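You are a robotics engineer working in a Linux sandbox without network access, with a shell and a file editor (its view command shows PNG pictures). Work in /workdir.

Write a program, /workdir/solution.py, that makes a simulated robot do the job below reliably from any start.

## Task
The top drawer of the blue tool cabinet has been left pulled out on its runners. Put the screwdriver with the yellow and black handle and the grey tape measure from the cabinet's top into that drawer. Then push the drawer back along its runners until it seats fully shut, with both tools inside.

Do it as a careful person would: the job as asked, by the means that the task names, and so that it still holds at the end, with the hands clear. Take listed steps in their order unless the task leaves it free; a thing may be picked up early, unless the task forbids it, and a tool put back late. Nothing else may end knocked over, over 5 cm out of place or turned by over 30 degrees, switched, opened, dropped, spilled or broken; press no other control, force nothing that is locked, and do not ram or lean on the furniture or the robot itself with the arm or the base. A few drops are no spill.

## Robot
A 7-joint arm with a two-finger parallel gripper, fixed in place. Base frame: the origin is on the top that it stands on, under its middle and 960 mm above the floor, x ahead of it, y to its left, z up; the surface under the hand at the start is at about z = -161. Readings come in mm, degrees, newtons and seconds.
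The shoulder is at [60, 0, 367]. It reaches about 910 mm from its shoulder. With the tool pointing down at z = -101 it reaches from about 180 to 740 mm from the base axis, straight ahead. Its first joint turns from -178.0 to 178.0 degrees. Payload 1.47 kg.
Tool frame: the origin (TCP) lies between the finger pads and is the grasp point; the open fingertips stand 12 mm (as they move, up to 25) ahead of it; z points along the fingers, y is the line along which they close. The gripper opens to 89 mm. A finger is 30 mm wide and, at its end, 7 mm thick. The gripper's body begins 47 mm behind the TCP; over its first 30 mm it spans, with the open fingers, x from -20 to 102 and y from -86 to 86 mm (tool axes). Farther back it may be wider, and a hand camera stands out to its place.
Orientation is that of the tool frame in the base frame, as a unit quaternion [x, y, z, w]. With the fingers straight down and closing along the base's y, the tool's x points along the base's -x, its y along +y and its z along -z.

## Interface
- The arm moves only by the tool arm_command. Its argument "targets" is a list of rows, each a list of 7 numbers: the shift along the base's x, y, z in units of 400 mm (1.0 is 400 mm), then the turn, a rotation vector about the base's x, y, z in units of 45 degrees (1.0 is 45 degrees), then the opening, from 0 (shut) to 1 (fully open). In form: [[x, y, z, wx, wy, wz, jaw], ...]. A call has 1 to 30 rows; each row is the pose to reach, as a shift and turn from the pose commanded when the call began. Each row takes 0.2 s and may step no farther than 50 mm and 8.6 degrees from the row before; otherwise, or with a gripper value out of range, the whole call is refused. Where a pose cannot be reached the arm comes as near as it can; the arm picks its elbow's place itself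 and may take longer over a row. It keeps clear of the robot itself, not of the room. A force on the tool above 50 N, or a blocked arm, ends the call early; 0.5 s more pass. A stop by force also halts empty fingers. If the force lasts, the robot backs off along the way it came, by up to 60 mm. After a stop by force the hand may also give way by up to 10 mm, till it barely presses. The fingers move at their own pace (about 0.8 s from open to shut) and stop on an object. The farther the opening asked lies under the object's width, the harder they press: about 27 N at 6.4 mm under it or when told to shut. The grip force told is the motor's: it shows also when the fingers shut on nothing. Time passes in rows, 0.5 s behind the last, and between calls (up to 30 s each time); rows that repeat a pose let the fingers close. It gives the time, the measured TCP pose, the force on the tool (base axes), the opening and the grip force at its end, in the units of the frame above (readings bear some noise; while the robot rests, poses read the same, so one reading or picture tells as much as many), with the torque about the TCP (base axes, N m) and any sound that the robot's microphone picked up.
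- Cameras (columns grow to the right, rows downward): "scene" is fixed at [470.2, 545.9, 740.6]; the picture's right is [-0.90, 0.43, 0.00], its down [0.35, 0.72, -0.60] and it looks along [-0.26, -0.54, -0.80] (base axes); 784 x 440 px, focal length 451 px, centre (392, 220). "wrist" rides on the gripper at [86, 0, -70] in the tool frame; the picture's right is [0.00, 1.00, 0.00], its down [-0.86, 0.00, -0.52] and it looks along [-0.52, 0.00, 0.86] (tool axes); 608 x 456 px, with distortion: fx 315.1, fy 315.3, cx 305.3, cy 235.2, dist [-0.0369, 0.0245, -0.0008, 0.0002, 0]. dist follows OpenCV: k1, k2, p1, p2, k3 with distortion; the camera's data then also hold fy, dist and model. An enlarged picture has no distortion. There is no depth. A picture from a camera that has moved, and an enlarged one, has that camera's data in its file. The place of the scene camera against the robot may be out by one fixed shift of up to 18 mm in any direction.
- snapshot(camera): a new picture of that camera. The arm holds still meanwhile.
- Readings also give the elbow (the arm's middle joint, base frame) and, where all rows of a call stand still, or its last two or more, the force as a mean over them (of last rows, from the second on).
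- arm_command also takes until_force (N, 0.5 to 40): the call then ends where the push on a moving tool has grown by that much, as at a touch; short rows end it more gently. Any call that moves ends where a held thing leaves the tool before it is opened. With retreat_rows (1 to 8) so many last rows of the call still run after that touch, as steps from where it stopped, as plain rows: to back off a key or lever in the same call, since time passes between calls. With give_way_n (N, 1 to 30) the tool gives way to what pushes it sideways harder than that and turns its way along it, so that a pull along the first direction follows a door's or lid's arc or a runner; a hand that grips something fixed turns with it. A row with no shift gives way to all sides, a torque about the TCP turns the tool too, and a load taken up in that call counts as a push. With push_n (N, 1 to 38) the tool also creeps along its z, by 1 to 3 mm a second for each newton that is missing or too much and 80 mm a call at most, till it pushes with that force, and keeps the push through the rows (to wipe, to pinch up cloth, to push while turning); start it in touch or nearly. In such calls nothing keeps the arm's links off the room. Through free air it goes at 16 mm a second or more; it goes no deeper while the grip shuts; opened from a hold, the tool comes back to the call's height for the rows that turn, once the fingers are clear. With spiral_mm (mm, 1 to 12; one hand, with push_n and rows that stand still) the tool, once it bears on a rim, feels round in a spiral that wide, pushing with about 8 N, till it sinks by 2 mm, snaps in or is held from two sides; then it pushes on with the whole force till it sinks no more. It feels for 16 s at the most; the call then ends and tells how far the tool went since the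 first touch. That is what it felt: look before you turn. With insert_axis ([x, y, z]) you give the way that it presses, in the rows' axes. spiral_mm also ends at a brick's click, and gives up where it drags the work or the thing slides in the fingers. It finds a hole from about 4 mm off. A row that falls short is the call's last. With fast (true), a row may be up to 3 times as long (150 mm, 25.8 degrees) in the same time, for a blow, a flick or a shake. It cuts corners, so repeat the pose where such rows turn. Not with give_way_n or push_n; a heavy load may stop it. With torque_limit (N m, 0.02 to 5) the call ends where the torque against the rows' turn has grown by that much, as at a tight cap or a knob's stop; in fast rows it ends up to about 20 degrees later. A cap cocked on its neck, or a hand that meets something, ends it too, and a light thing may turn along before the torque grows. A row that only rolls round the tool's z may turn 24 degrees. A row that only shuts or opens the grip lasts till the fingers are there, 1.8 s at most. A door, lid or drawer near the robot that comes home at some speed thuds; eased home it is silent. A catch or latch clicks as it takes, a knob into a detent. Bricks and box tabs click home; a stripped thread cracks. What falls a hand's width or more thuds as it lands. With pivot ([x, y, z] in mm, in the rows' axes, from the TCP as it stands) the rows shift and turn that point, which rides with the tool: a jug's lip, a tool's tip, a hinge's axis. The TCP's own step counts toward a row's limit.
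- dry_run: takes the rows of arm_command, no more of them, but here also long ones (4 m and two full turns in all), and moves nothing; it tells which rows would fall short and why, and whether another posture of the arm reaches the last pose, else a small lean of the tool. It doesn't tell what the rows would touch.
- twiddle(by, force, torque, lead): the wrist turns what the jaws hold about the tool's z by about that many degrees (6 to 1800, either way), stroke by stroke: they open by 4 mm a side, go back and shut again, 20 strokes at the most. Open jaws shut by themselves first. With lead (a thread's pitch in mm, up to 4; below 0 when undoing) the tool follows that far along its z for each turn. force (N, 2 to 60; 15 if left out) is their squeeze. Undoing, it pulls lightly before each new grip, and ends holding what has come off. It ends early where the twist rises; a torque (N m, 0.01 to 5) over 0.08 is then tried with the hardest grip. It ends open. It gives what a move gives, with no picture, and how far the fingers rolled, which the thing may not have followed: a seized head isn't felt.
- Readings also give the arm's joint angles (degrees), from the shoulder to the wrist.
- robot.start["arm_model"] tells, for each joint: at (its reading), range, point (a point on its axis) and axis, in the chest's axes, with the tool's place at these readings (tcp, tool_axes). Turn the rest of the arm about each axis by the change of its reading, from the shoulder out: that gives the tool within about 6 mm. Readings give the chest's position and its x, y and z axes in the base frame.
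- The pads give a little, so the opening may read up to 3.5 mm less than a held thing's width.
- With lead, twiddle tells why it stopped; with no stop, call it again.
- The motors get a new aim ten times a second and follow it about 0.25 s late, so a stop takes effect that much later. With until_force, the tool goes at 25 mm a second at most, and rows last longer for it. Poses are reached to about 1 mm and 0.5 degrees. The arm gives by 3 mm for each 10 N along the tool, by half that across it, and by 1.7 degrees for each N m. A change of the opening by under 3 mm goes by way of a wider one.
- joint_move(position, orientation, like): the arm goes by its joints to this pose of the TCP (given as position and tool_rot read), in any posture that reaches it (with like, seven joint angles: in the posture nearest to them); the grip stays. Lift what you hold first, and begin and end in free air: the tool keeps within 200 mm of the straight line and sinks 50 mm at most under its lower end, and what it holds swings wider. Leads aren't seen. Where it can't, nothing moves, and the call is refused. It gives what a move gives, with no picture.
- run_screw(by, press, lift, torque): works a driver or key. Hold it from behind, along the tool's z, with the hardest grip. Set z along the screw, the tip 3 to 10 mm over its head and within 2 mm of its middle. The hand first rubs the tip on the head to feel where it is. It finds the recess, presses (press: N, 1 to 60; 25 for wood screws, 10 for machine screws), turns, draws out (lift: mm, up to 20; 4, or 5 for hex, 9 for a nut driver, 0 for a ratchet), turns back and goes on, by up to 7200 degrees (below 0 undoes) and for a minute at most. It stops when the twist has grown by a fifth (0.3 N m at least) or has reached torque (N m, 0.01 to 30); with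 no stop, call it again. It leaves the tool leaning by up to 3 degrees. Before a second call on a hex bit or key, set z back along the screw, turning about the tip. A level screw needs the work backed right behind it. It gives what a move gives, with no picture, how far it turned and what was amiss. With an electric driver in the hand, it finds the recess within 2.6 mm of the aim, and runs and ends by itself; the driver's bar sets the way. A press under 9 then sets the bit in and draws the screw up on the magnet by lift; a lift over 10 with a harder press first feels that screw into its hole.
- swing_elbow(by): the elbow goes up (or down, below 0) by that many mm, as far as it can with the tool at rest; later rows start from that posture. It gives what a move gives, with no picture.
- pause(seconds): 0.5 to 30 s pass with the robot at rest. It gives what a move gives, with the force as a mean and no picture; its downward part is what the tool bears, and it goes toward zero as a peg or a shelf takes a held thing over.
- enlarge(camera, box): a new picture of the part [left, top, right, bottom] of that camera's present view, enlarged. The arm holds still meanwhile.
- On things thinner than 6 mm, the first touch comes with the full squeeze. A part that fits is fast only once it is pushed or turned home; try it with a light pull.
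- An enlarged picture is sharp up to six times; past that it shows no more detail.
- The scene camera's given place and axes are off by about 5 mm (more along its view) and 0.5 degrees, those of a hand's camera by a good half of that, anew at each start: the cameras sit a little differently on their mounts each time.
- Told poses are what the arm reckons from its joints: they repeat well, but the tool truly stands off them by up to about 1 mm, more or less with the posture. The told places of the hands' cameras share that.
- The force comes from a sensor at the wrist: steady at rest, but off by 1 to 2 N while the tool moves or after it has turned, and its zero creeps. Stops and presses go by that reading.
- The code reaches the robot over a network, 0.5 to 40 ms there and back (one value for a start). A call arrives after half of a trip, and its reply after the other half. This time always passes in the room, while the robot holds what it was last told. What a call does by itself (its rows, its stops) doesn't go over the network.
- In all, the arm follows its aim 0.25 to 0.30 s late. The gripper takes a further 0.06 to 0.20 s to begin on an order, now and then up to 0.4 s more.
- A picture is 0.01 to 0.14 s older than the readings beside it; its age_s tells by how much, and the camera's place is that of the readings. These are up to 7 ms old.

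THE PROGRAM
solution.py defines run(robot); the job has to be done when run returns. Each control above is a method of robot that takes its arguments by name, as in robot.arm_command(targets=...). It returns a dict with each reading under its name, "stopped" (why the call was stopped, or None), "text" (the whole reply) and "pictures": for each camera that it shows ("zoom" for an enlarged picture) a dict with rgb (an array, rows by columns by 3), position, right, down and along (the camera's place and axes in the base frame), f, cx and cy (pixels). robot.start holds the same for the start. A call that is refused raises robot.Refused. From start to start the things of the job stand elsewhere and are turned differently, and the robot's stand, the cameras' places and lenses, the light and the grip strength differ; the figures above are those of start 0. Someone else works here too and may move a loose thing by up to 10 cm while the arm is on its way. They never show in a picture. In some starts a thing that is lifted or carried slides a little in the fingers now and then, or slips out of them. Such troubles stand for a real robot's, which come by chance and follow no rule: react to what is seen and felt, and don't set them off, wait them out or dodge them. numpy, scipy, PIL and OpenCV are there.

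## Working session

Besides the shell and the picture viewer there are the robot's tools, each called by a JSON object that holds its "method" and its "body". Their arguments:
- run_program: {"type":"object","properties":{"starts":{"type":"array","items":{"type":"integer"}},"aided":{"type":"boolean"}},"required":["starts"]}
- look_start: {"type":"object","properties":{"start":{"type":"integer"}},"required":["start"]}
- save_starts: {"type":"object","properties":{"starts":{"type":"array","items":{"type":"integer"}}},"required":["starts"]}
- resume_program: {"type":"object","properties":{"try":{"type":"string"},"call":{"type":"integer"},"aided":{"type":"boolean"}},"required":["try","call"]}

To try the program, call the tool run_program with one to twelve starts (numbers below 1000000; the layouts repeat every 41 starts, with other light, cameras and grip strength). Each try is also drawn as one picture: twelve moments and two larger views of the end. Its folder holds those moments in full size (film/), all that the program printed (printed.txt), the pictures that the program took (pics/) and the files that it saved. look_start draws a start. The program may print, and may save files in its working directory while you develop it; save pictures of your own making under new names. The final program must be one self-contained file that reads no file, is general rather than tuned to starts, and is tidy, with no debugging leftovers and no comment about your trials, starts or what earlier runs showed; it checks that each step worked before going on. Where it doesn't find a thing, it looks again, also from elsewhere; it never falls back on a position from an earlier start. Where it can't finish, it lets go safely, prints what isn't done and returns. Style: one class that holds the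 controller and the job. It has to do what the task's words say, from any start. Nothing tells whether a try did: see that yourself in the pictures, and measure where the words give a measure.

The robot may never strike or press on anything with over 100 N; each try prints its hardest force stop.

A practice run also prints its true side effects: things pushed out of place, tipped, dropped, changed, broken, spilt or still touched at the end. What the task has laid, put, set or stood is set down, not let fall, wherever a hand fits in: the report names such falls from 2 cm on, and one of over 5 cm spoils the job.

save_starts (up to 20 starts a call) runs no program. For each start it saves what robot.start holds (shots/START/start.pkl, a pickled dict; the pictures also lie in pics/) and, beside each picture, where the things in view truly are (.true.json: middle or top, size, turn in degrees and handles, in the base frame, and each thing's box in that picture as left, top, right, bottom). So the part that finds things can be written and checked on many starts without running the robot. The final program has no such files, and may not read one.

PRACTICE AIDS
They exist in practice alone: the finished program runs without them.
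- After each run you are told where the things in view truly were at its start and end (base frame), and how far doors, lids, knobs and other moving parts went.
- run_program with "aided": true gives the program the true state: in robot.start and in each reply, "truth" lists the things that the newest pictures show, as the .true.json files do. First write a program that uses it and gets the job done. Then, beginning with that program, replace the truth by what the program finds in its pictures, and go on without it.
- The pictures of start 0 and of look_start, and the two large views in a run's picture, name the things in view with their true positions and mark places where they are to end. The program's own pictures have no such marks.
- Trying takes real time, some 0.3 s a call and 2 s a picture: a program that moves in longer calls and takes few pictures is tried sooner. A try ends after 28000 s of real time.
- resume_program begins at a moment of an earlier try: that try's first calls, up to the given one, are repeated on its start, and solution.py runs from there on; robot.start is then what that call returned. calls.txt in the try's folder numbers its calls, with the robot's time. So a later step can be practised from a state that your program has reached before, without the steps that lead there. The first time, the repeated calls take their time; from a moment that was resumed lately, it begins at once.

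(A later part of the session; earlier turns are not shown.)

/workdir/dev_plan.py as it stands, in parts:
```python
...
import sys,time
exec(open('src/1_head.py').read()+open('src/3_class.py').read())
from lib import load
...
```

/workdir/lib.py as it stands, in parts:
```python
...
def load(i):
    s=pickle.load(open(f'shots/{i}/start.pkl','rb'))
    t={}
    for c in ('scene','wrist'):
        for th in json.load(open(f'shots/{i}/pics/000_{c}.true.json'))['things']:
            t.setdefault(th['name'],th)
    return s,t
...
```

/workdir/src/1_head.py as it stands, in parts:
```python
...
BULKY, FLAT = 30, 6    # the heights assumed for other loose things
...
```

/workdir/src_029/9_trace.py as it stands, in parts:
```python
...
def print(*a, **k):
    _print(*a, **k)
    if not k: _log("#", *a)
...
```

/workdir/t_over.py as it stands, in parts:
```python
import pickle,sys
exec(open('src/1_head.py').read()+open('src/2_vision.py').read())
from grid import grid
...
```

{"method": "run_program", "body": {"starts": [137,138,139,140,141,142,143,144,145,146,147,148]}}

```text
start 137: the program ran to its end; ended at 154 s after 82 calls; force stops 0; side effects: none; picture: runs/032_start137/film.png
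truly, at the start (base frame, mm): cross screwdriver middle [315.0, -58.0, 15.0], turned 28.0 degrees; top tool cabinet drawer middle [200.0, -349.0, -119.0], slid to 220.0 (shut 0.0, open 375.0); tape measure middle [223.0, 135.0, 33.0], turned -106.0 degrees; hex key set middle [214.0, -389.0, -147.0], turned 9.0 degrees; hex key middle [385.0, -292.0, -159.0], turned -3.0 degrees
truly, at the end (base frame, mm): top tool cabinet drawer middle [200.0, -129.0, -119.0], slid to -0.0 (shut 0.0, open 375.0)
truly, parts that move: top tool cabinet drawer slides from 0 (shut) to 375 (open) mm: 220 at the start, -0 to 220 on the way, -0 at the end
The screwdriver slipped out of the fingers; looking for it.
Both tools are in the drawer and it is shut.

start 138: the program ran to its end; ended at 124 s after 63 calls; force stops 0; side effects: none; picture: runs/032_start138/film.png
truly, at the start (base frame, mm): cross screwdriver middle [192.0, 79.0, 15.0], turned 149.0 degrees; top tool cabinet drawer middle [388.0, 176.0, -119.0], slid to 220.0 (shut 0.0, open 375.0); tape measure middle [243.0, -287.0, 33.0], turned -81.0 degrees; hex key set middle [407.0, 214.0, -147.0], turned 144.0 degrees
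truly, at the end (base frame, mm): top tool cabinet drawer middle [233.0, 21.0, -119.0], slid to -0.0 (shut 0.0, open 375.0)
truly, parts that move: top tool cabinet drawer slides from 0 (shut) to 375 (open) mm: 220 at the start, -0 to 220 on the way, -0 at the end
Both tools are in the drawer and it is shut.

start 139: the program ran to its end; ended at 138 s after 76 calls; force stops 0; side effects: none; picture: runs/032_start139/film.png
truly, at the start (base frame, mm): cross screwdriver middle [355.0, 3.0, 15.0], turned -58.0 degrees; top tool cabinet drawer middle [200.0, -249.0, -119.0], slid to 220.0 (shut 0.0, open 375.0); tape measure middle [244.0, 82.0, 33.0], turned 84.0 degrees; hex key set middle [214.0, -289.0, -147.0], turned 9.0 degrees
truly, at the end (base frame, mm): top tool cabinet drawer middle [200.0, -29.0, -119.0], slid to -0.0 (shut 0.0, open 375.0)
truly, parts that move: top tool cabinet drawer slides from 0 (shut) to 375 (open) mm: 220 at the start, -0 to 220 on the way, -0 at the end
The tape measure slipped out of the fingers; looking for it.
Both tools are in the drawer and it is shut.

start 140: the program ran to its end; ended at 146 s after 77 calls; force stops 0; side effects: none; picture: runs/032_start140/film.png
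truly, at the start (base frame, mm): cross screwdriver middle [221.0, -158.0, 15.0], turned -145.0 degrees; top tool cabinet drawer middle [459.0, 176.0, -119.0], slid to 220.0 (shut 0.0, open 375.0); tape measure middle [425.0, -58.0, 33.0], turned 121.0 degrees; insulating tape middle [277.0, -373.0, 10.0], turned 135.0 degrees
truly, at the end (base frame, mm): top tool cabinet drawer middle [303.0, 21.0, -119.0], slid to -0.0 (shut 0.0, open 375.0)
truly, parts that move: top tool cabinet drawer slides from 0 (shut) to 375 (open) mm: 220 at the start, -0 to 220 on the way, -0 at the end
The screwdriver is not between the fingers; looking again.
Both tools are in the drawer and it is shut.

start 141: the program ran to its end; ended at 170 s after 100 calls; force stops 0; side effects: none; picture: runs/032_start141/film.png
truly, at the start (base frame, mm): cross screwdriver middle [260.0, -173.0, 15.0], turned 159.0 degrees; top tool cabinet drawer middle [318.0, 105.0, -119.0], slid to 220.0 (shut 0.0, open 375.0); tape measure middle [117.0, -338.0, 33.0], turned 19.0 degrees; insulating tape middle [165.0, -415.0, 10.0], turned 135.0 degrees
truly, at the end (base frame, mm): top tool cabinet drawer middle [162.0, -50.0, -119.0], slid to -0.0 (shut 0.0, open 375.0)
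truly, parts that move: top tool cabinet drawer slides from 0 (shut) to 375 (open) mm: 220 at the start, -0 to 220 on the way, -0 at the end; second tool cabinet drawer slides from 0 (shut) to 375 (open) mm: 0 at the start, 0 to 0 on the way, 0 at the end; third tool cabinet drawer slides from 0 (shut) to 375 (open) mm: 0 at the start, 0 to 0 on the way, 0 at the end
The screwdriver is not between the fingers; looking again.
The tape measure slipped out of the fingers; looking for it.
Both tools are in the drawer and it is shut.

start 142: the program ran to its end; ended at 118 s after 61 calls; force stops 0; side effects: none; picture: runs/032_start142/film.png
truly, at the start (base frame, mm): cross screwdriver middle [230.0, -35.0, 15.0], turned 62.0 degrees; top tool cabinet drawer middle [388.0, 176.0, -119.0], slid to 220.0 (shut 0.0, open 375.0); tape measure middle [246.0, -196.0, 33.0], turned 41.0 degrees; hex key middle [217.0, 266.0, -159.0], turned 132.0 degrees; hex key set middle [407.0, 214.0, -147.0], turned 144.0 degrees; hex key middle [287.0, 115.0, -159.0], turned 168.0 degrees
truly, at the end (base frame, mm): top tool cabinet drawer middle [233.0, 21.0, -119.0], slid to -0.0 (shut 0.0, open 375.0)
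truly, parts that move: top tool cabinet drawer slides from 0 (shut) to 375 (open) mm: 220 at the start, -0 to 220 on the way, -0 at the end
Both tools are in the drawer and it is shut.

start 143: the program ran to its end; ended at 133 s after 67 calls; force stops 0; side effects: none; picture: runs/032_start143/film.png
truly, at the start (base frame, mm): cross screwdriver middle [354.0, -30.0, 15.0], turned -9.0 degrees; top tool cabinet drawer middle [200.0, 249.0, -119.0], slid to 220.0 (shut 0.0, open 375.0); tape measure middle [149.0, -224.0, 33.0], turned -151.0 degrees
truly, at the end (base frame, mm): top tool cabinet drawer middle [200.0, 29.0, -119.0], slid to -0.0 (shut 0.0, open 375.0)
truly, parts that move: top tool cabinet drawer slides from 0 (shut) to 375 (open) mm: 220 at the start, -0 to 220 on the way, -0 at the end; second tool cabinet drawer slides from 0 (shut) to 375 (open) mm: 0 at the start, 0 to 0 on the way, 0 at the end; third tool cabinet drawer slides from 0 (shut) to 375 (open) mm: 0 at the start, 0 to 0 on the way, 0 at the end
Both tools are in the drawer and it is shut.

start 144: the program ran to its end; ended at 114 s after 57 calls; force stops 0; side effects: none; picture: runs/032_start144/film.png
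truly, at the start (base frame, mm): cross screwdriver middle [144.0, -358.0, 15.0], turned -24.0 degrees; top tool cabinet drawer middle [449.0, -200.0, -119.0], slid to 220.0 (shut 0.0, open 375.0); tape measure middle [226.0, -150.0, 33.0], turned 73.0 degrees; insulating tape middle [0.0, -365.0, 10.0], turned 90.0 degrees
truly, at the end (base frame, mm): top tool cabinet drawer middle [229.0, -200.0, -119.0], slid to -0.0 (shut 0.0, open 375.0)
truly, parts that move: top tool cabinet drawer slides from 0 (shut) to 375 (open) mm: 220 at the start, -0 to 220 on the way, -0 at the end
Both tools are in the drawer and it is shut.

start 145: the program ran to its end; ended at 119 s after 58 calls; force stops 0; side effects: none; picture: runs/032_start145/film.png
truly, at the start (base frame, mm): cross screwdriver middle [144.0, 407.0, 15.0], turned -111.0 degrees; top tool cabinet drawer middle [349.0, 200.0, -119.0], slid to 220.0 (shut 0.0, open 375.0); tape measure middle [27.0, 262.0, 33.0], turned -175.0 degrees; hex key middle [291.0, 385.0, -159.0], turned 87.0 degrees
truly, at the end (base frame, mm): top tool cabinet drawer middle [129.0, 200.0, -119.0], slid to -0.0 (shut 0.0, open 375.0)
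truly, parts that move: top tool cabinet drawer slides from 0 (shut) to 375 (open) mm: 220 at the start, -0 to 220 on the way, -0 at the end
Both tools are in the drawer and it is shut.

start 146: the program ran to its end; ended at 159 s after 86 calls; force stops 0; side effects: none; picture: runs/032_start146/film.png
truly, at the start (base frame, mm): cross screwdriver middle [304.0, -47.0, 15.0], turned 117.0 degrees; top tool cabinet drawer middle [388.0, 105.0, -119.0], slid to 220.0 (shut 0.0, open 375.0); tape measure middle [126.0, -292.0, 33.0], turned 133.0 degrees; insulating tape middle [216.0, -434.0, 10.0], turned 135.0 degrees
truly, at the end (base frame, mm): top tool cabinet drawer middle [233.0, -50.0, -119.0], slid to -0.0 (shut 0.0, open 375.0)
truly, parts that move: top tool cabinet drawer slides from 0 (shut) to 375 (open) mm: 220 at the start, -0 to 220 on the way, -0 at the end
The tape measure slipped out of the fingers; looking for it.
Both tools are in the drawer and it is shut.

start 147: the program ran to its end; ended at 133 s after 78 calls; force stops 0; side effects: none; picture: runs/032_start147/film.png
truly, at the start (base frame, mm): cross screwdriver middle [206.0, 236.0, 15.0], turned 1.0 degrees; top tool cabinet drawer middle [200.0, 449.0, -119.0], slid to 220.0 (shut 0.0, open 375.0); tape measure middle [489.0, 195.0, 33.0], turned -171.0 degrees; insulating tape middle [491.0, 0.0, 10.0], turned -180.0 degrees
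truly, at the end (base frame, mm): top tool cabinet drawer middle [200.0, 229.0, -119.0], slid to -0.0 (shut 0.0, open 375.0)
truly, parts that move: top tool cabinet drawer slides from 0 (shut) to 375 (open) mm: 220 at the start, -0 to 220 on the way, -0 at the end
The tape measure slipped out of the fingers; looking for it.
Both tools are in the drawer and it is shut.

start 148: the program ran to its end; ended at 176 s after 103 calls; force stops 0; side effects: none; picture: runs/032_start148/film.png
truly, at the start (base frame, mm): cross screwdriver middle [381.0, 55.0, 15.0], turned 153.0 degrees; top tool cabinet drawer middle [200.0, 249.0, -119.0], slid to 220.0 (shut 0.0, open 375.0); tape measure middle [126.0, -196.0, 33.0], turned -148.0 degrees; insulating tape middle [317.0, -200.0, 10.0], turned -180.0 degrees
truly, at the end (base frame, mm): top tool cabinet drawer middle [200.0, 29.0, -119.0], slid to -0.0 (shut 0.0, open 375.0)
truly, parts that move: top tool cabinet drawer slides from 0 (shut) to 375 (open) mm: 220 at the start, -0 to 220 on the way, -0 at the end
The screwdriver slipped out of the fingers; looking for it.
The tape measure slipped out of the fingers; looking for it.
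Both tools are in the drawer and it is shut.
```

```bash
cd /workdir; python -c "
import pickle;print(len(pickle.load(open('hard.pkl','rb'))))"; ls *.log *.txt 2>/dev/null; (OMP_NUM_THREADS=1 timeout 1500 python t_top.py run > top_new.log 2>&1 &); sleep 560; wc -l top_new.log
```

```text
36
36 top_new.log
```

```bash
cd /workdir; cat top_new.log
```

```text
0 0 scre [154. 201.] -28 sT 7s
1 1 scre [175. 188.] 93 sT 9s
2 1 scre [168. 221.] 103 sT 10s
3 1 scre [110. 106.] 106 - 5s
4 4 scre [  28. -162.] -150 sT 9s
5 6 tape [ 138. -101.] 106 sT 3s
6 7 scre [168.  25.] 70 sT 6s
7 7 scre [148. -69.] 61 sT 8s
8 7 scre [136. -83.] 55 sT 8s
9 7 scre [116. -64.] 56 sT 7s
10 14 tape [134. 163.] -101 sT 4s
11 19 scre [180.  27.] 58 sT 8s
12 19 scre [153. -81.] 59 sT 8s
13 19 scre [159. -60.] 65 sT 8s
14 19 scre [166. -56.] 54 sT 8s
15 22 tape [-32. 204.] -171 sT 5s
16 22 tape [-28. 221.] 175 sT 7s
17 22 tape [ -3. 203.] -173 sT 6s
18 24 scre [137. 231.] -5 sT 14s
19 25 tape [  79. -110.] -151 sT 5s
20 25 tape [  75. -147.] -153 sT 6s
21 28 scre [ 25. 224.] -1 sT 11s
22 28 scre [123. 207.] 7 sT 11s
23 28 scre [  2. 216.] 2 - 8s
24 28 scre [  2. 284.] 4 sT 10s
25 28 scre [ 17. 224.] 3 sT 11s
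26 28 scre [105. 200.] -1 sT 11s
27 28 scre [ 20. 243.] 9 sT 11s
28 29 scre [  35. -144.] -149 sT 10s
29 29 scre [  35. -165.] -158 sT 11s
30 29 scre [  40. -191.] -151 sT 13s
31 36 scre [110. 230.] 42 sT 11s
32 36 scre [100. 188.] 40 sT 9s
33 36 scre [130. 178.] 39 sT 8s
34 38 scre [174. -72.] 78 sT 9s
35 39 scre [274. 196.] 22 sT 10s
```

```bash
cd /workdir; cat build.sh; sh build.sh; cp -r src src_032; python -m pyflakes solution.py 2>&1 | head; python - <<'E'
import ast,re,collections
s=open('solution.py').read(); t=ast.parse(s)
names=collections.Counter(re.findall(r'[A-Za-z_]\w*',s))
for n in ast.walk(t):
    if isinstance(n,(ast.FunctionDef,ast.ClassDef)) and names[n.name]<2: print('unused def',n.name)
for n in t.body:
    if isinstance(n,ast.Assign):
        for x in ast.walk(n.targets[0]):
            if isinstance(x,ast.Name) and names[x.id]<2: print('unused',x.id)
print(len(s.split('\n')),max(map(len,s.split('\n'))), re.findall(r'open\(|pickle|truth|trial|start \d',s))
E
grep -n "^class\|^def run" -B3 solution.py | head -20; grep -n "#" solution.py | cut -c1-150
```

```text
cd /workdir/src; cat 1_head.py 2_vision.py 3_class.py 4_sight.py 5_job.py $1 > ../solution.py; cd ..; python -c "import solution"
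python3.13: No module named pyflakes
unused def __init__
1268 120 []
534-        boxes.append(prism(pose, (*-half, 0), (*half, height), margin=6 if height == BULKY else 2))
535-    return boxes
536-
537:class DrawerJob:
--
1263-        print(f"Not done: {undone}." if undone else "Both tools are in the drawer and it is shut.")
1264-
1265-
1266:def run(robot):
16:# The robot and its stand.
24:# The cabinet and its top drawer.
31:# The tools. The screwdriver's x runs from the collar to the tip; the tape measure's
32:# x points to its mouth and its y along the axis of the reel.
37:BULKY, FLAT = 30, 6    # the heights assumed for other loose things
38:SURE, FAINT = 0.4, 0.2  # shares of a model that must fit: to believe it, and to look closer
39:CELL = 4.0             # the grain of the maps of the top and of the drawer's floor
40:HOVER = 70.0           # how far behind a grasp the hand stops for a last look
41:LIFT = 48.0            # how high a tool is carried over a surface
42:ROLL_STROKE = 26.0     # how far a fingertip can roll the screwdriver's handle without running off it
43:SEATING_FORCE = 18.0   # N, against the drawer's stop
44:SHUT_TOUCH = PULL_DEPTH + FINGER_HALF_WIDTH  # the TCP's x when the fingers touch the shut drawer's pull
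223:# A thing is found by laying a model of its surface over a picture. A model lists, for each
224:# tone, the patches that should show it, as rows of a point and of a normal as long as the
225:# patch's area. A view maps each tone from -1 (absent) over 0 (hidden) to 1 (present).
287:# For each tool: its model, its ways of resting, its telling tone, the places along its x that
288:# show this tone, the shifts and the step of turning with which a spot of that tone is tried,
289:# and the share of the model that must fit to confirm it at a known place.
425:        # The unknowns: shift, turn and, held near zero, an error in the camera's height.
543:        self.opening = FULL_GAP   # the gap that the fingers were last told to take
544:        self.cabinet = None       # pose of the cabinet's frame
545:        self.extension = None     # how far the drawer stands out
546:        self.tools = {}           # name -> pose, for the tools that have been seen
547:        self.hints = {}           # name -> where to look first for a tool that is missing
548:        self.glimpses = []        # (name, pose) of the matches that were too faint to believe
549:        self.fallen = set()       # the tools that slipped and have not been set down since
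550:        self.misses = []          # hand poses at which a grasp or a nudge failed
551:        self.heights = {}         # level -> map of the other loose things on that surface
552:        self.clutter = {}         # (level, height) -> those things as obstacles
554:    # ---------------------------------------------------------------- moving
651:    # ------------------------------------------------------------- obstacles
709:    # -------------------------------------------------------------- planning
731:        # An upright case is held so shallowly that, should it slip, it leaves the fingers and isn't dragged.
762:                    # Closing rolls the tool into line with the pads.
877:        # The fingertips bear with their lowest edge or, close by a wall, with their face behind that edge.
915:    # ---------------------------------------------------------------- seeing
1024:    # --------------------------------------------------------------- the job
1055:                # The shaft may slope down to its tip, so the fingers feel for the surface under it.
```

```bash
cd /workdir; python - <<'E'
s=open('src/3_class.py').read(); 
if not s.startswith('\n\n'): open('src/3_class.py','w').write('\n'+s)
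s=open('src/1_head.py').read()
for a in ('BULKY, FLAT = 30, 6','CELL = 4.0','HOVER = 70.0','LIFT = 48.0','ROLL_STROKE = 26.0','SEATING_FORCE = 18.0'):
    assert s.count(a+' ')==1; s=s.replace(a+' ',a+'  ')
open('src/1_head.py','w').write(s)
E
sh build.sh; sed -n 35,46p solution.py; sed -n 534,541p solution.py; tail -8 solution.py; md5sum solution.py
```

```text
CASE_RADIUS, CASE_HALF_WIDTH = 33.0, 16.0

BULKY, FLAT = 30, 6     # the heights assumed for other loose things
SURE, FAINT = 0.4, 0.2  # shares of a model that must fit: to believe it, and to look closer
CELL = 4.0              # the grain of the maps of the top and of the drawer's floor
HOVER = 70.0            # how far behind a grasp the hand stops for a last look
LIFT = 48.0             # how high a tool is carried over a surface
ROLL_STROKE = 26.0      # how far a fingertip can roll the screwdriver's handle without running off it
SEATING_FORCE = 18.0    # N, against the drawer's stop
SHUT_TOUCH = PULL_DEPTH + FINGER_HALF_WIDTH  # the TCP's x when the fingers touch the shut drawer's pull


        boxes.append(prism(pose, (*-half, 0), (*half, height), margin=6 if height == BULKY else 2))
    return boxes


class DrawerJob:
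    """The controller and the job."""

    def __init__(self, robot):
            if self.opening == 0 and self.gap > 2:
                self.lower(shifted(self.hand, (DRAWER_FLOOR + 30 - self.hand[2, 3]) * UP))
                self.release(min(self.gap + 16, FULL_GAP))
        print(f"Not done: {undone}." if undone else "Both tools are in the drawer and it is shut.")


def run(robot):
    DrawerJob(robot).run()
fd8857c735cd2b2ce3db16e8d4dc425f  solution.py
```

{"method": "run_program", "body": {"starts": [149,150,151,152,153,154,155,156,157,158,159,160]}}

```text
start 149: the program ran to its end; ended at 123 s after 61 calls; force stops 0; side effects: none; picture: runs/033_start149/film.png
truly, at the start (base frame, mm): cross screwdriver middle [115.0, -184.0, 15.0], turned 63.0 degrees; top tool cabinet drawer middle [318.0, 105.0, -119.0], slid to 220.0 (shut 0.0, open 375.0); tape measure middle [353.0, -172.0, 33.0], turned -154.0 degrees; insulating tape middle [132.0, -344.0, 10.0], turned 135.0 degrees
truly, at the end (base frame, mm): top tool cabinet drawer middle [162.0, -50.0, -119.0], slid to -0.0 (shut 0.0, open 375.0)
truly, parts that move: top tool cabinet drawer slides from 0 (shut) to 375 (open) mm: 220 at the start, -0 to 220 on the way, -0 at the end
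Both tools are in the drawer and it is shut.

start 150: the program ran to its end; ended at 128 s after 75 calls; force stops 0; side effects: none; picture: runs/033_start150/film.png
truly, at the start (base frame, mm): cross screwdriver middle [408.0, 23.0, 15.0], turned -25.0 degrees; top tool cabinet drawer middle [459.0, 176.0, -119.0], slid to 220.0 (shut 0.0, open 375.0); tape measure middle [253.0, -60.0, 33.0], turned 128.0 degrees; hex key middle [287.0, 266.0, -159.0], turned 132.0 degrees
truly, at the end (base frame, mm): top tool cabinet drawer middle [303.0, 21.0, -119.0], slid to -0.0 (shut 0.0, open 375.0)
truly, parts that move: top tool cabinet drawer slides from 0 (shut) to 375 (open) mm: 220 at the start, -0 to 220 on the way, -0 at the end
The tape measure slipped out of the fingers; looking for it.
Both tools are in the drawer and it is shut.

start 151: the program ran to its end; ended at 154 s after 77 calls; force stops 0; side effects: none; picture: runs/033_start151/film.png
truly, at the start (base frame, mm): cross screwdriver middle [71.0, 281.0, 15.0], turned 5.0 degrees; top tool cabinet drawer middle [200.0, 449.0, -119.0], slid to 220.0 (shut 0.0, open 375.0); tape measure middle [286.0, 172.0, 33.0], turned -115.0 degrees; insulating tape middle [361.0, 0.0, 10.0], turned 180.0 degrees
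truly, at the end (base frame, mm): top tool cabinet drawer middle [200.0, 229.0, -119.0], slid to -0.0 (shut 0.0, open 375.0)
truly, parts that move: top tool cabinet drawer slides from 0 (shut) to 375 (open) mm: 220 at the start, -0 to 220 on the way, -0 at the end
Both tools are in the drawer and it is shut.

start 152: the program ran to its end; ended at 126 s after 62 calls; force stops 0; side effects: none; picture: runs/033_start152/film.png
truly, at the start (base frame, mm): cross screwdriver middle [131.0, -162.0, 15.0], turned -158.0 degrees; top tool cabinet drawer middle [318.0, 105.0, -119.0], slid to 220.0 (shut 0.0, open 375.0); tape measure middle [234.0, -324.0, 33.0], turned 166.0 degrees; insulating tape middle [160.0, -372.0, 10.0], turned 135.0 degrees
truly, at the end (base frame, mm): top tool cabinet drawer middle [162.0, -50.0, -119.0], slid to -0.0 (shut 0.0, open 375.0)
truly, parts that move: top tool cabinet drawer slides from 0 (shut) to 375 (open) mm: 220 at the start, -0 to 220 on the way, -0 at the end
Both tools are in the drawer and it is shut.

start 153: the program ran to its end; ended at 139 s after 75 calls; force stops 0; side effects: none; picture: runs/033_start153/film.png
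truly, at the start (base frame, mm): cross screwdriver middle [392.0, -96.0, 15.0], turned 148.0 degrees; top tool cabinet drawer middle [353.0, 141.0, -119.0], slid to 220.0 (shut 0.0, open 375.0); tape measure middle [257.0, -156.0, 33.0], turned -102.0 degrees
truly, at the end (base frame, mm): top tool cabinet drawer middle [197.0, -15.0, -119.0], slid to -0.0 (shut 0.0, open 375.0)
truly, parts that move: top tool cabinet drawer slides from 0 (shut) to 375 (open) mm: 220 at the start, -0 to 220 on the way, -0 at the end; third tool cabinet drawer slides from 0 (shut) to 375 (open) mm: 0 at the start, 0 to 0 on the way, 0 at the end
The screwdriver is not between the fingers; looking again.
Both tools are in the drawer and it is shut.

start 154: the program ran to its end; ended at 120 s after 62 calls; force stops 0; side effects: none; picture: runs/033_start154/film.png
truly, at the start (base frame, mm): cross screwdriver middle [172.0, 156.0, 15.0], turned 160.0 degrees; top tool cabinet drawer middle [388.0, 247.0, -119.0], slid to 220.0 (shut 0.0, open 375.0); tape measure middle [345.0, -106.0, 33.0], turned -112.0 degrees; hex key set middle [407.0, 285.0, -147.0], turned 144.0 degrees
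truly, at the end (base frame, mm): top tool cabinet drawer middle [233.0, 91.0, -119.0], slid to -0.0 (shut 0.0, open 375.0)
truly, parts that move: top tool cabinet drawer slides from 0 (shut) to 375 (open) mm: 220 at the start, -0 to 220 on the way, -0 at the end
Both tools are in the drawer and it is shut.

start 155: the program ran to its end; ended at 128 s after 67 calls; force stops 0; side effects: none; picture: runs/033_start155/film.png
truly, at the start (base frame, mm): cross screwdriver middle [218.0, -23.0, 15.0], turned -145.0 degrees; top tool cabinet drawer middle [449.0, 0.0, -119.0], slid to 220.0 (shut 0.0, open 375.0); tape measure middle [216.0, -186.0, 33.0], turned 86.0 degrees
truly, at the end (base frame, mm): top tool cabinet drawer middle [229.0, 0.0, -119.0], slid to -0.0 (shut 0.0, open 375.0)
truly, parts that move: top tool cabinet drawer slides from 0 (shut) to 375 (open) mm: 220 at the start, -0 to 220 on the way, -0 at the end; second tool cabinet drawer slides from 0 (shut) to 375 (open) mm: 0 at the start, 0 to 0 on the way, 0 at the end
Both tools are in the drawer and it is shut.

start 156: the program ran to its end; ended at 166 s after 94 calls; force stops 0; side effects: none; picture: runs/033_start156/film.png
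truly, at the start (base frame, mm): cross screwdriver middle [310.0, 100.0, 15.0], turned -57.0 degrees; top tool cabinet drawer middle [200.0, 449.0, -119.0], slid to 220.0 (shut 0.0, open 375.0); tape measure middle [377.0, -42.0, 33.0], turned -10.0 degrees; insulating tape middle [460.0, -55.0, 10.0], turned 180.0 degrees
truly, at the end (base frame, mm): top tool cabinet drawer middle [200.0, 229.0, -119.0], slid to -0.0 (shut 0.0, open 375.0)
truly, parts that move: top tool cabinet drawer slides from 0 (shut) to 375 (open) mm: 220 at the start, -0 to 220 on the way, -0 at the end
The screwdriver is not between the fingers; looking again.
The screwdriver slipped out of the fingers; looking for it.
Both tools are in the drawer and it is shut.

start 157: the program ran to its end; ended at 118 s after 61 calls; force stops 0; side effects: none; picture: runs/033_start157/film.png
truly, at the start (base frame, mm): cross screwdriver middle [293.0, -87.0, 15.0], turned -56.0 degrees; top tool cabinet drawer middle [353.0, 141.0, -119.0], slid to 220.0 (shut 0.0, open 375.0); tape measure middle [171.0, -191.0, 33.0], turned 113.0 degrees; hex key set middle [372.0, 179.0, -147.0], turned 144.0 degrees; hex key middle [181.0, 231.0, -159.0], turned 132.0 degrees
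truly, at the end (base frame, mm): top tool cabinet drawer middle [197.0, -15.0, -119.0], slid to -0.0 (shut 0.0, open 375.0)
truly, parts that move: top tool cabinet drawer slides from 0 (shut) to 375 (open) mm: 220 at the start, -0 to 220 on the way, -0 at the end; second tool cabinet drawer slides from 0 (shut) to 375 (open) mm: 0 at the start, 0 to 0 on the way, 0 at the end
Both tools are in the drawer and it is shut.

start 158: the program ran to its end; ended at 114 s after 58 calls; force stops 0; side effects: none; picture: runs/033_start158/film.png
truly, at the start (base frame, mm): cross screwdriver middle [464.0, 214.0, 15.0], turned 107.0 degrees; top tool cabinet drawer middle [200.0, 449.0, -119.0], slid to 220.0 (shut 0.0, open 375.0); tape measure middle [278.0, 248.0, 33.0], turned -12.0 degrees; insulating tape middle [326.0, 0.0, 10.0], turned 180.0 degrees
truly, at the end (base frame, mm): top tool cabinet drawer middle [200.0, 229.0, -119.0], slid to -0.0 (shut 0.0, open 375.0)
truly, parts that move: top tool cabinet drawer slides from 0 (shut) to 375 (open) mm: 220 at the start, -0 to 220 on the way, -0 at the end
Both tools are in the drawer and it is shut.

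start 159: the program ran to its end; ended at 110 s after 58 calls; force stops 0; side effects: none; picture: runs/033_start159/film.png
truly, at the start (base frame, mm): cross screwdriver middle [172.0, 222.0, 15.0], turned 42.0 degrees; top tool cabinet drawer middle [200.0, 449.0, -119.0], slid to 220.0 (shut 0.0, open 375.0); tape measure middle [352.0, 178.0, 33.0], turned 103.0 degrees; insulating tape middle [359.0, 0.0, 10.0], turned 180.0 degrees
truly, at the end (base frame, mm): top tool cabinet drawer middle [200.0, 229.0, -119.0], slid to -0.0 (shut 0.0, open 375.0)
truly, parts that move: top tool cabinet drawer slides from 0 (shut) to 375 (open) mm: 220 at the start, -0 to 220 on the way, -0 at the end; second tool cabinet drawer slides from 0 (shut) to 375 (open) mm: 0 at the start, 0 to 0 on the way, 0 at the end
Both tools are in the drawer and it is shut.

start 160: the program ran to its end; ended at 112 s after 58 calls; force stops 0; side effects: none; picture: runs/033_start160/film.png
truly, at the start (base frame, mm): cross screwdriver middle [275.0, -378.0, 15.0], turned -82.0 degrees; top tool cabinet drawer middle [449.0, -200.0, -119.0], slid to 220.0 (shut 0.0, open 375.0); tape measure middle [184.0, -93.0, 33.0], turned -6.0 degrees; hex key middle [392.0, -15.0, -159.0], turned 87.0 degrees
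truly, at the end (base frame, mm): top tool cabinet drawer middle [229.0, -200.0, -119.0], slid to -0.0 (shut 0.0, open 375.0)
truly, parts that move: top tool cabinet drawer slides from 0 (shut) to 375 (open) mm: 220 at the start, -0 to 220 on the way, -0 at the end
Both tools are in the drawer and it is shut.
```

```bash
cd /workdir; ls runs/033_start149/film | tail -4; python - <<'E'
import glob,os
from PIL import Image,ImageDraw
W,H=304,228
sheet=Image.new('RGB',(W*6,H*2+171*2))
for k,s in enumerate(range(149,161)):
    d='runs/033_start%d'%s
    p=sorted(f for f in glob.glob(d+'/pics/*wrist*') if not f.endswith('json'))[-1]
    im=Image.open(p).convert('RGB').point(lambda v:int(255*(v/255)**0.7)).resize((W,H)); ImageDraw.Draw(im).text((4,4),str(s),fill='red')
    x,y=k%6*W,k//6*(H+171); sheet.paste(im,(x,y))
    f=Image.open(d+'/film.png').convert('RGB').crop((960,410,1280,590)).resize((W,171)); sheet.paste(f,(x,y+H))
sheet.save('v/final.png')
E
md5sum solution.py runs/033_start160/solution.py
```

```text
08_89s.png
09_105s.png
10_111s.png
11_123s.png
fd8857c735cd2b2ce3db16e8d4dc425f  solution.py
fd8857c735cd2b2ce3db16e8d4dc425f  runs/033_start160/solution.py
```

View /workdir/v/final.png

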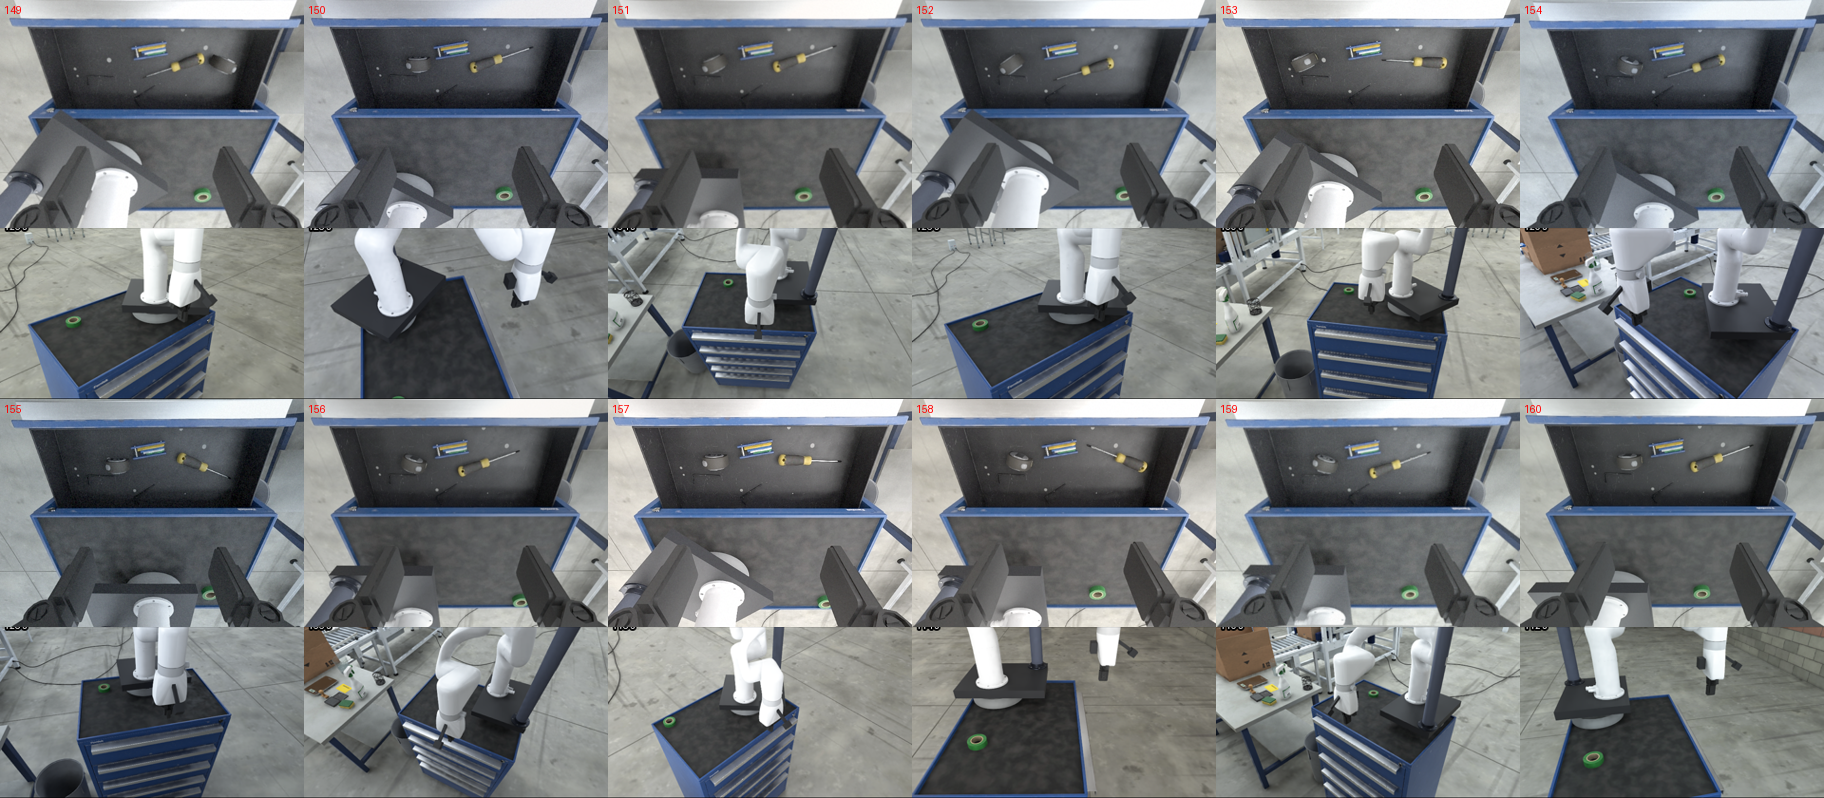

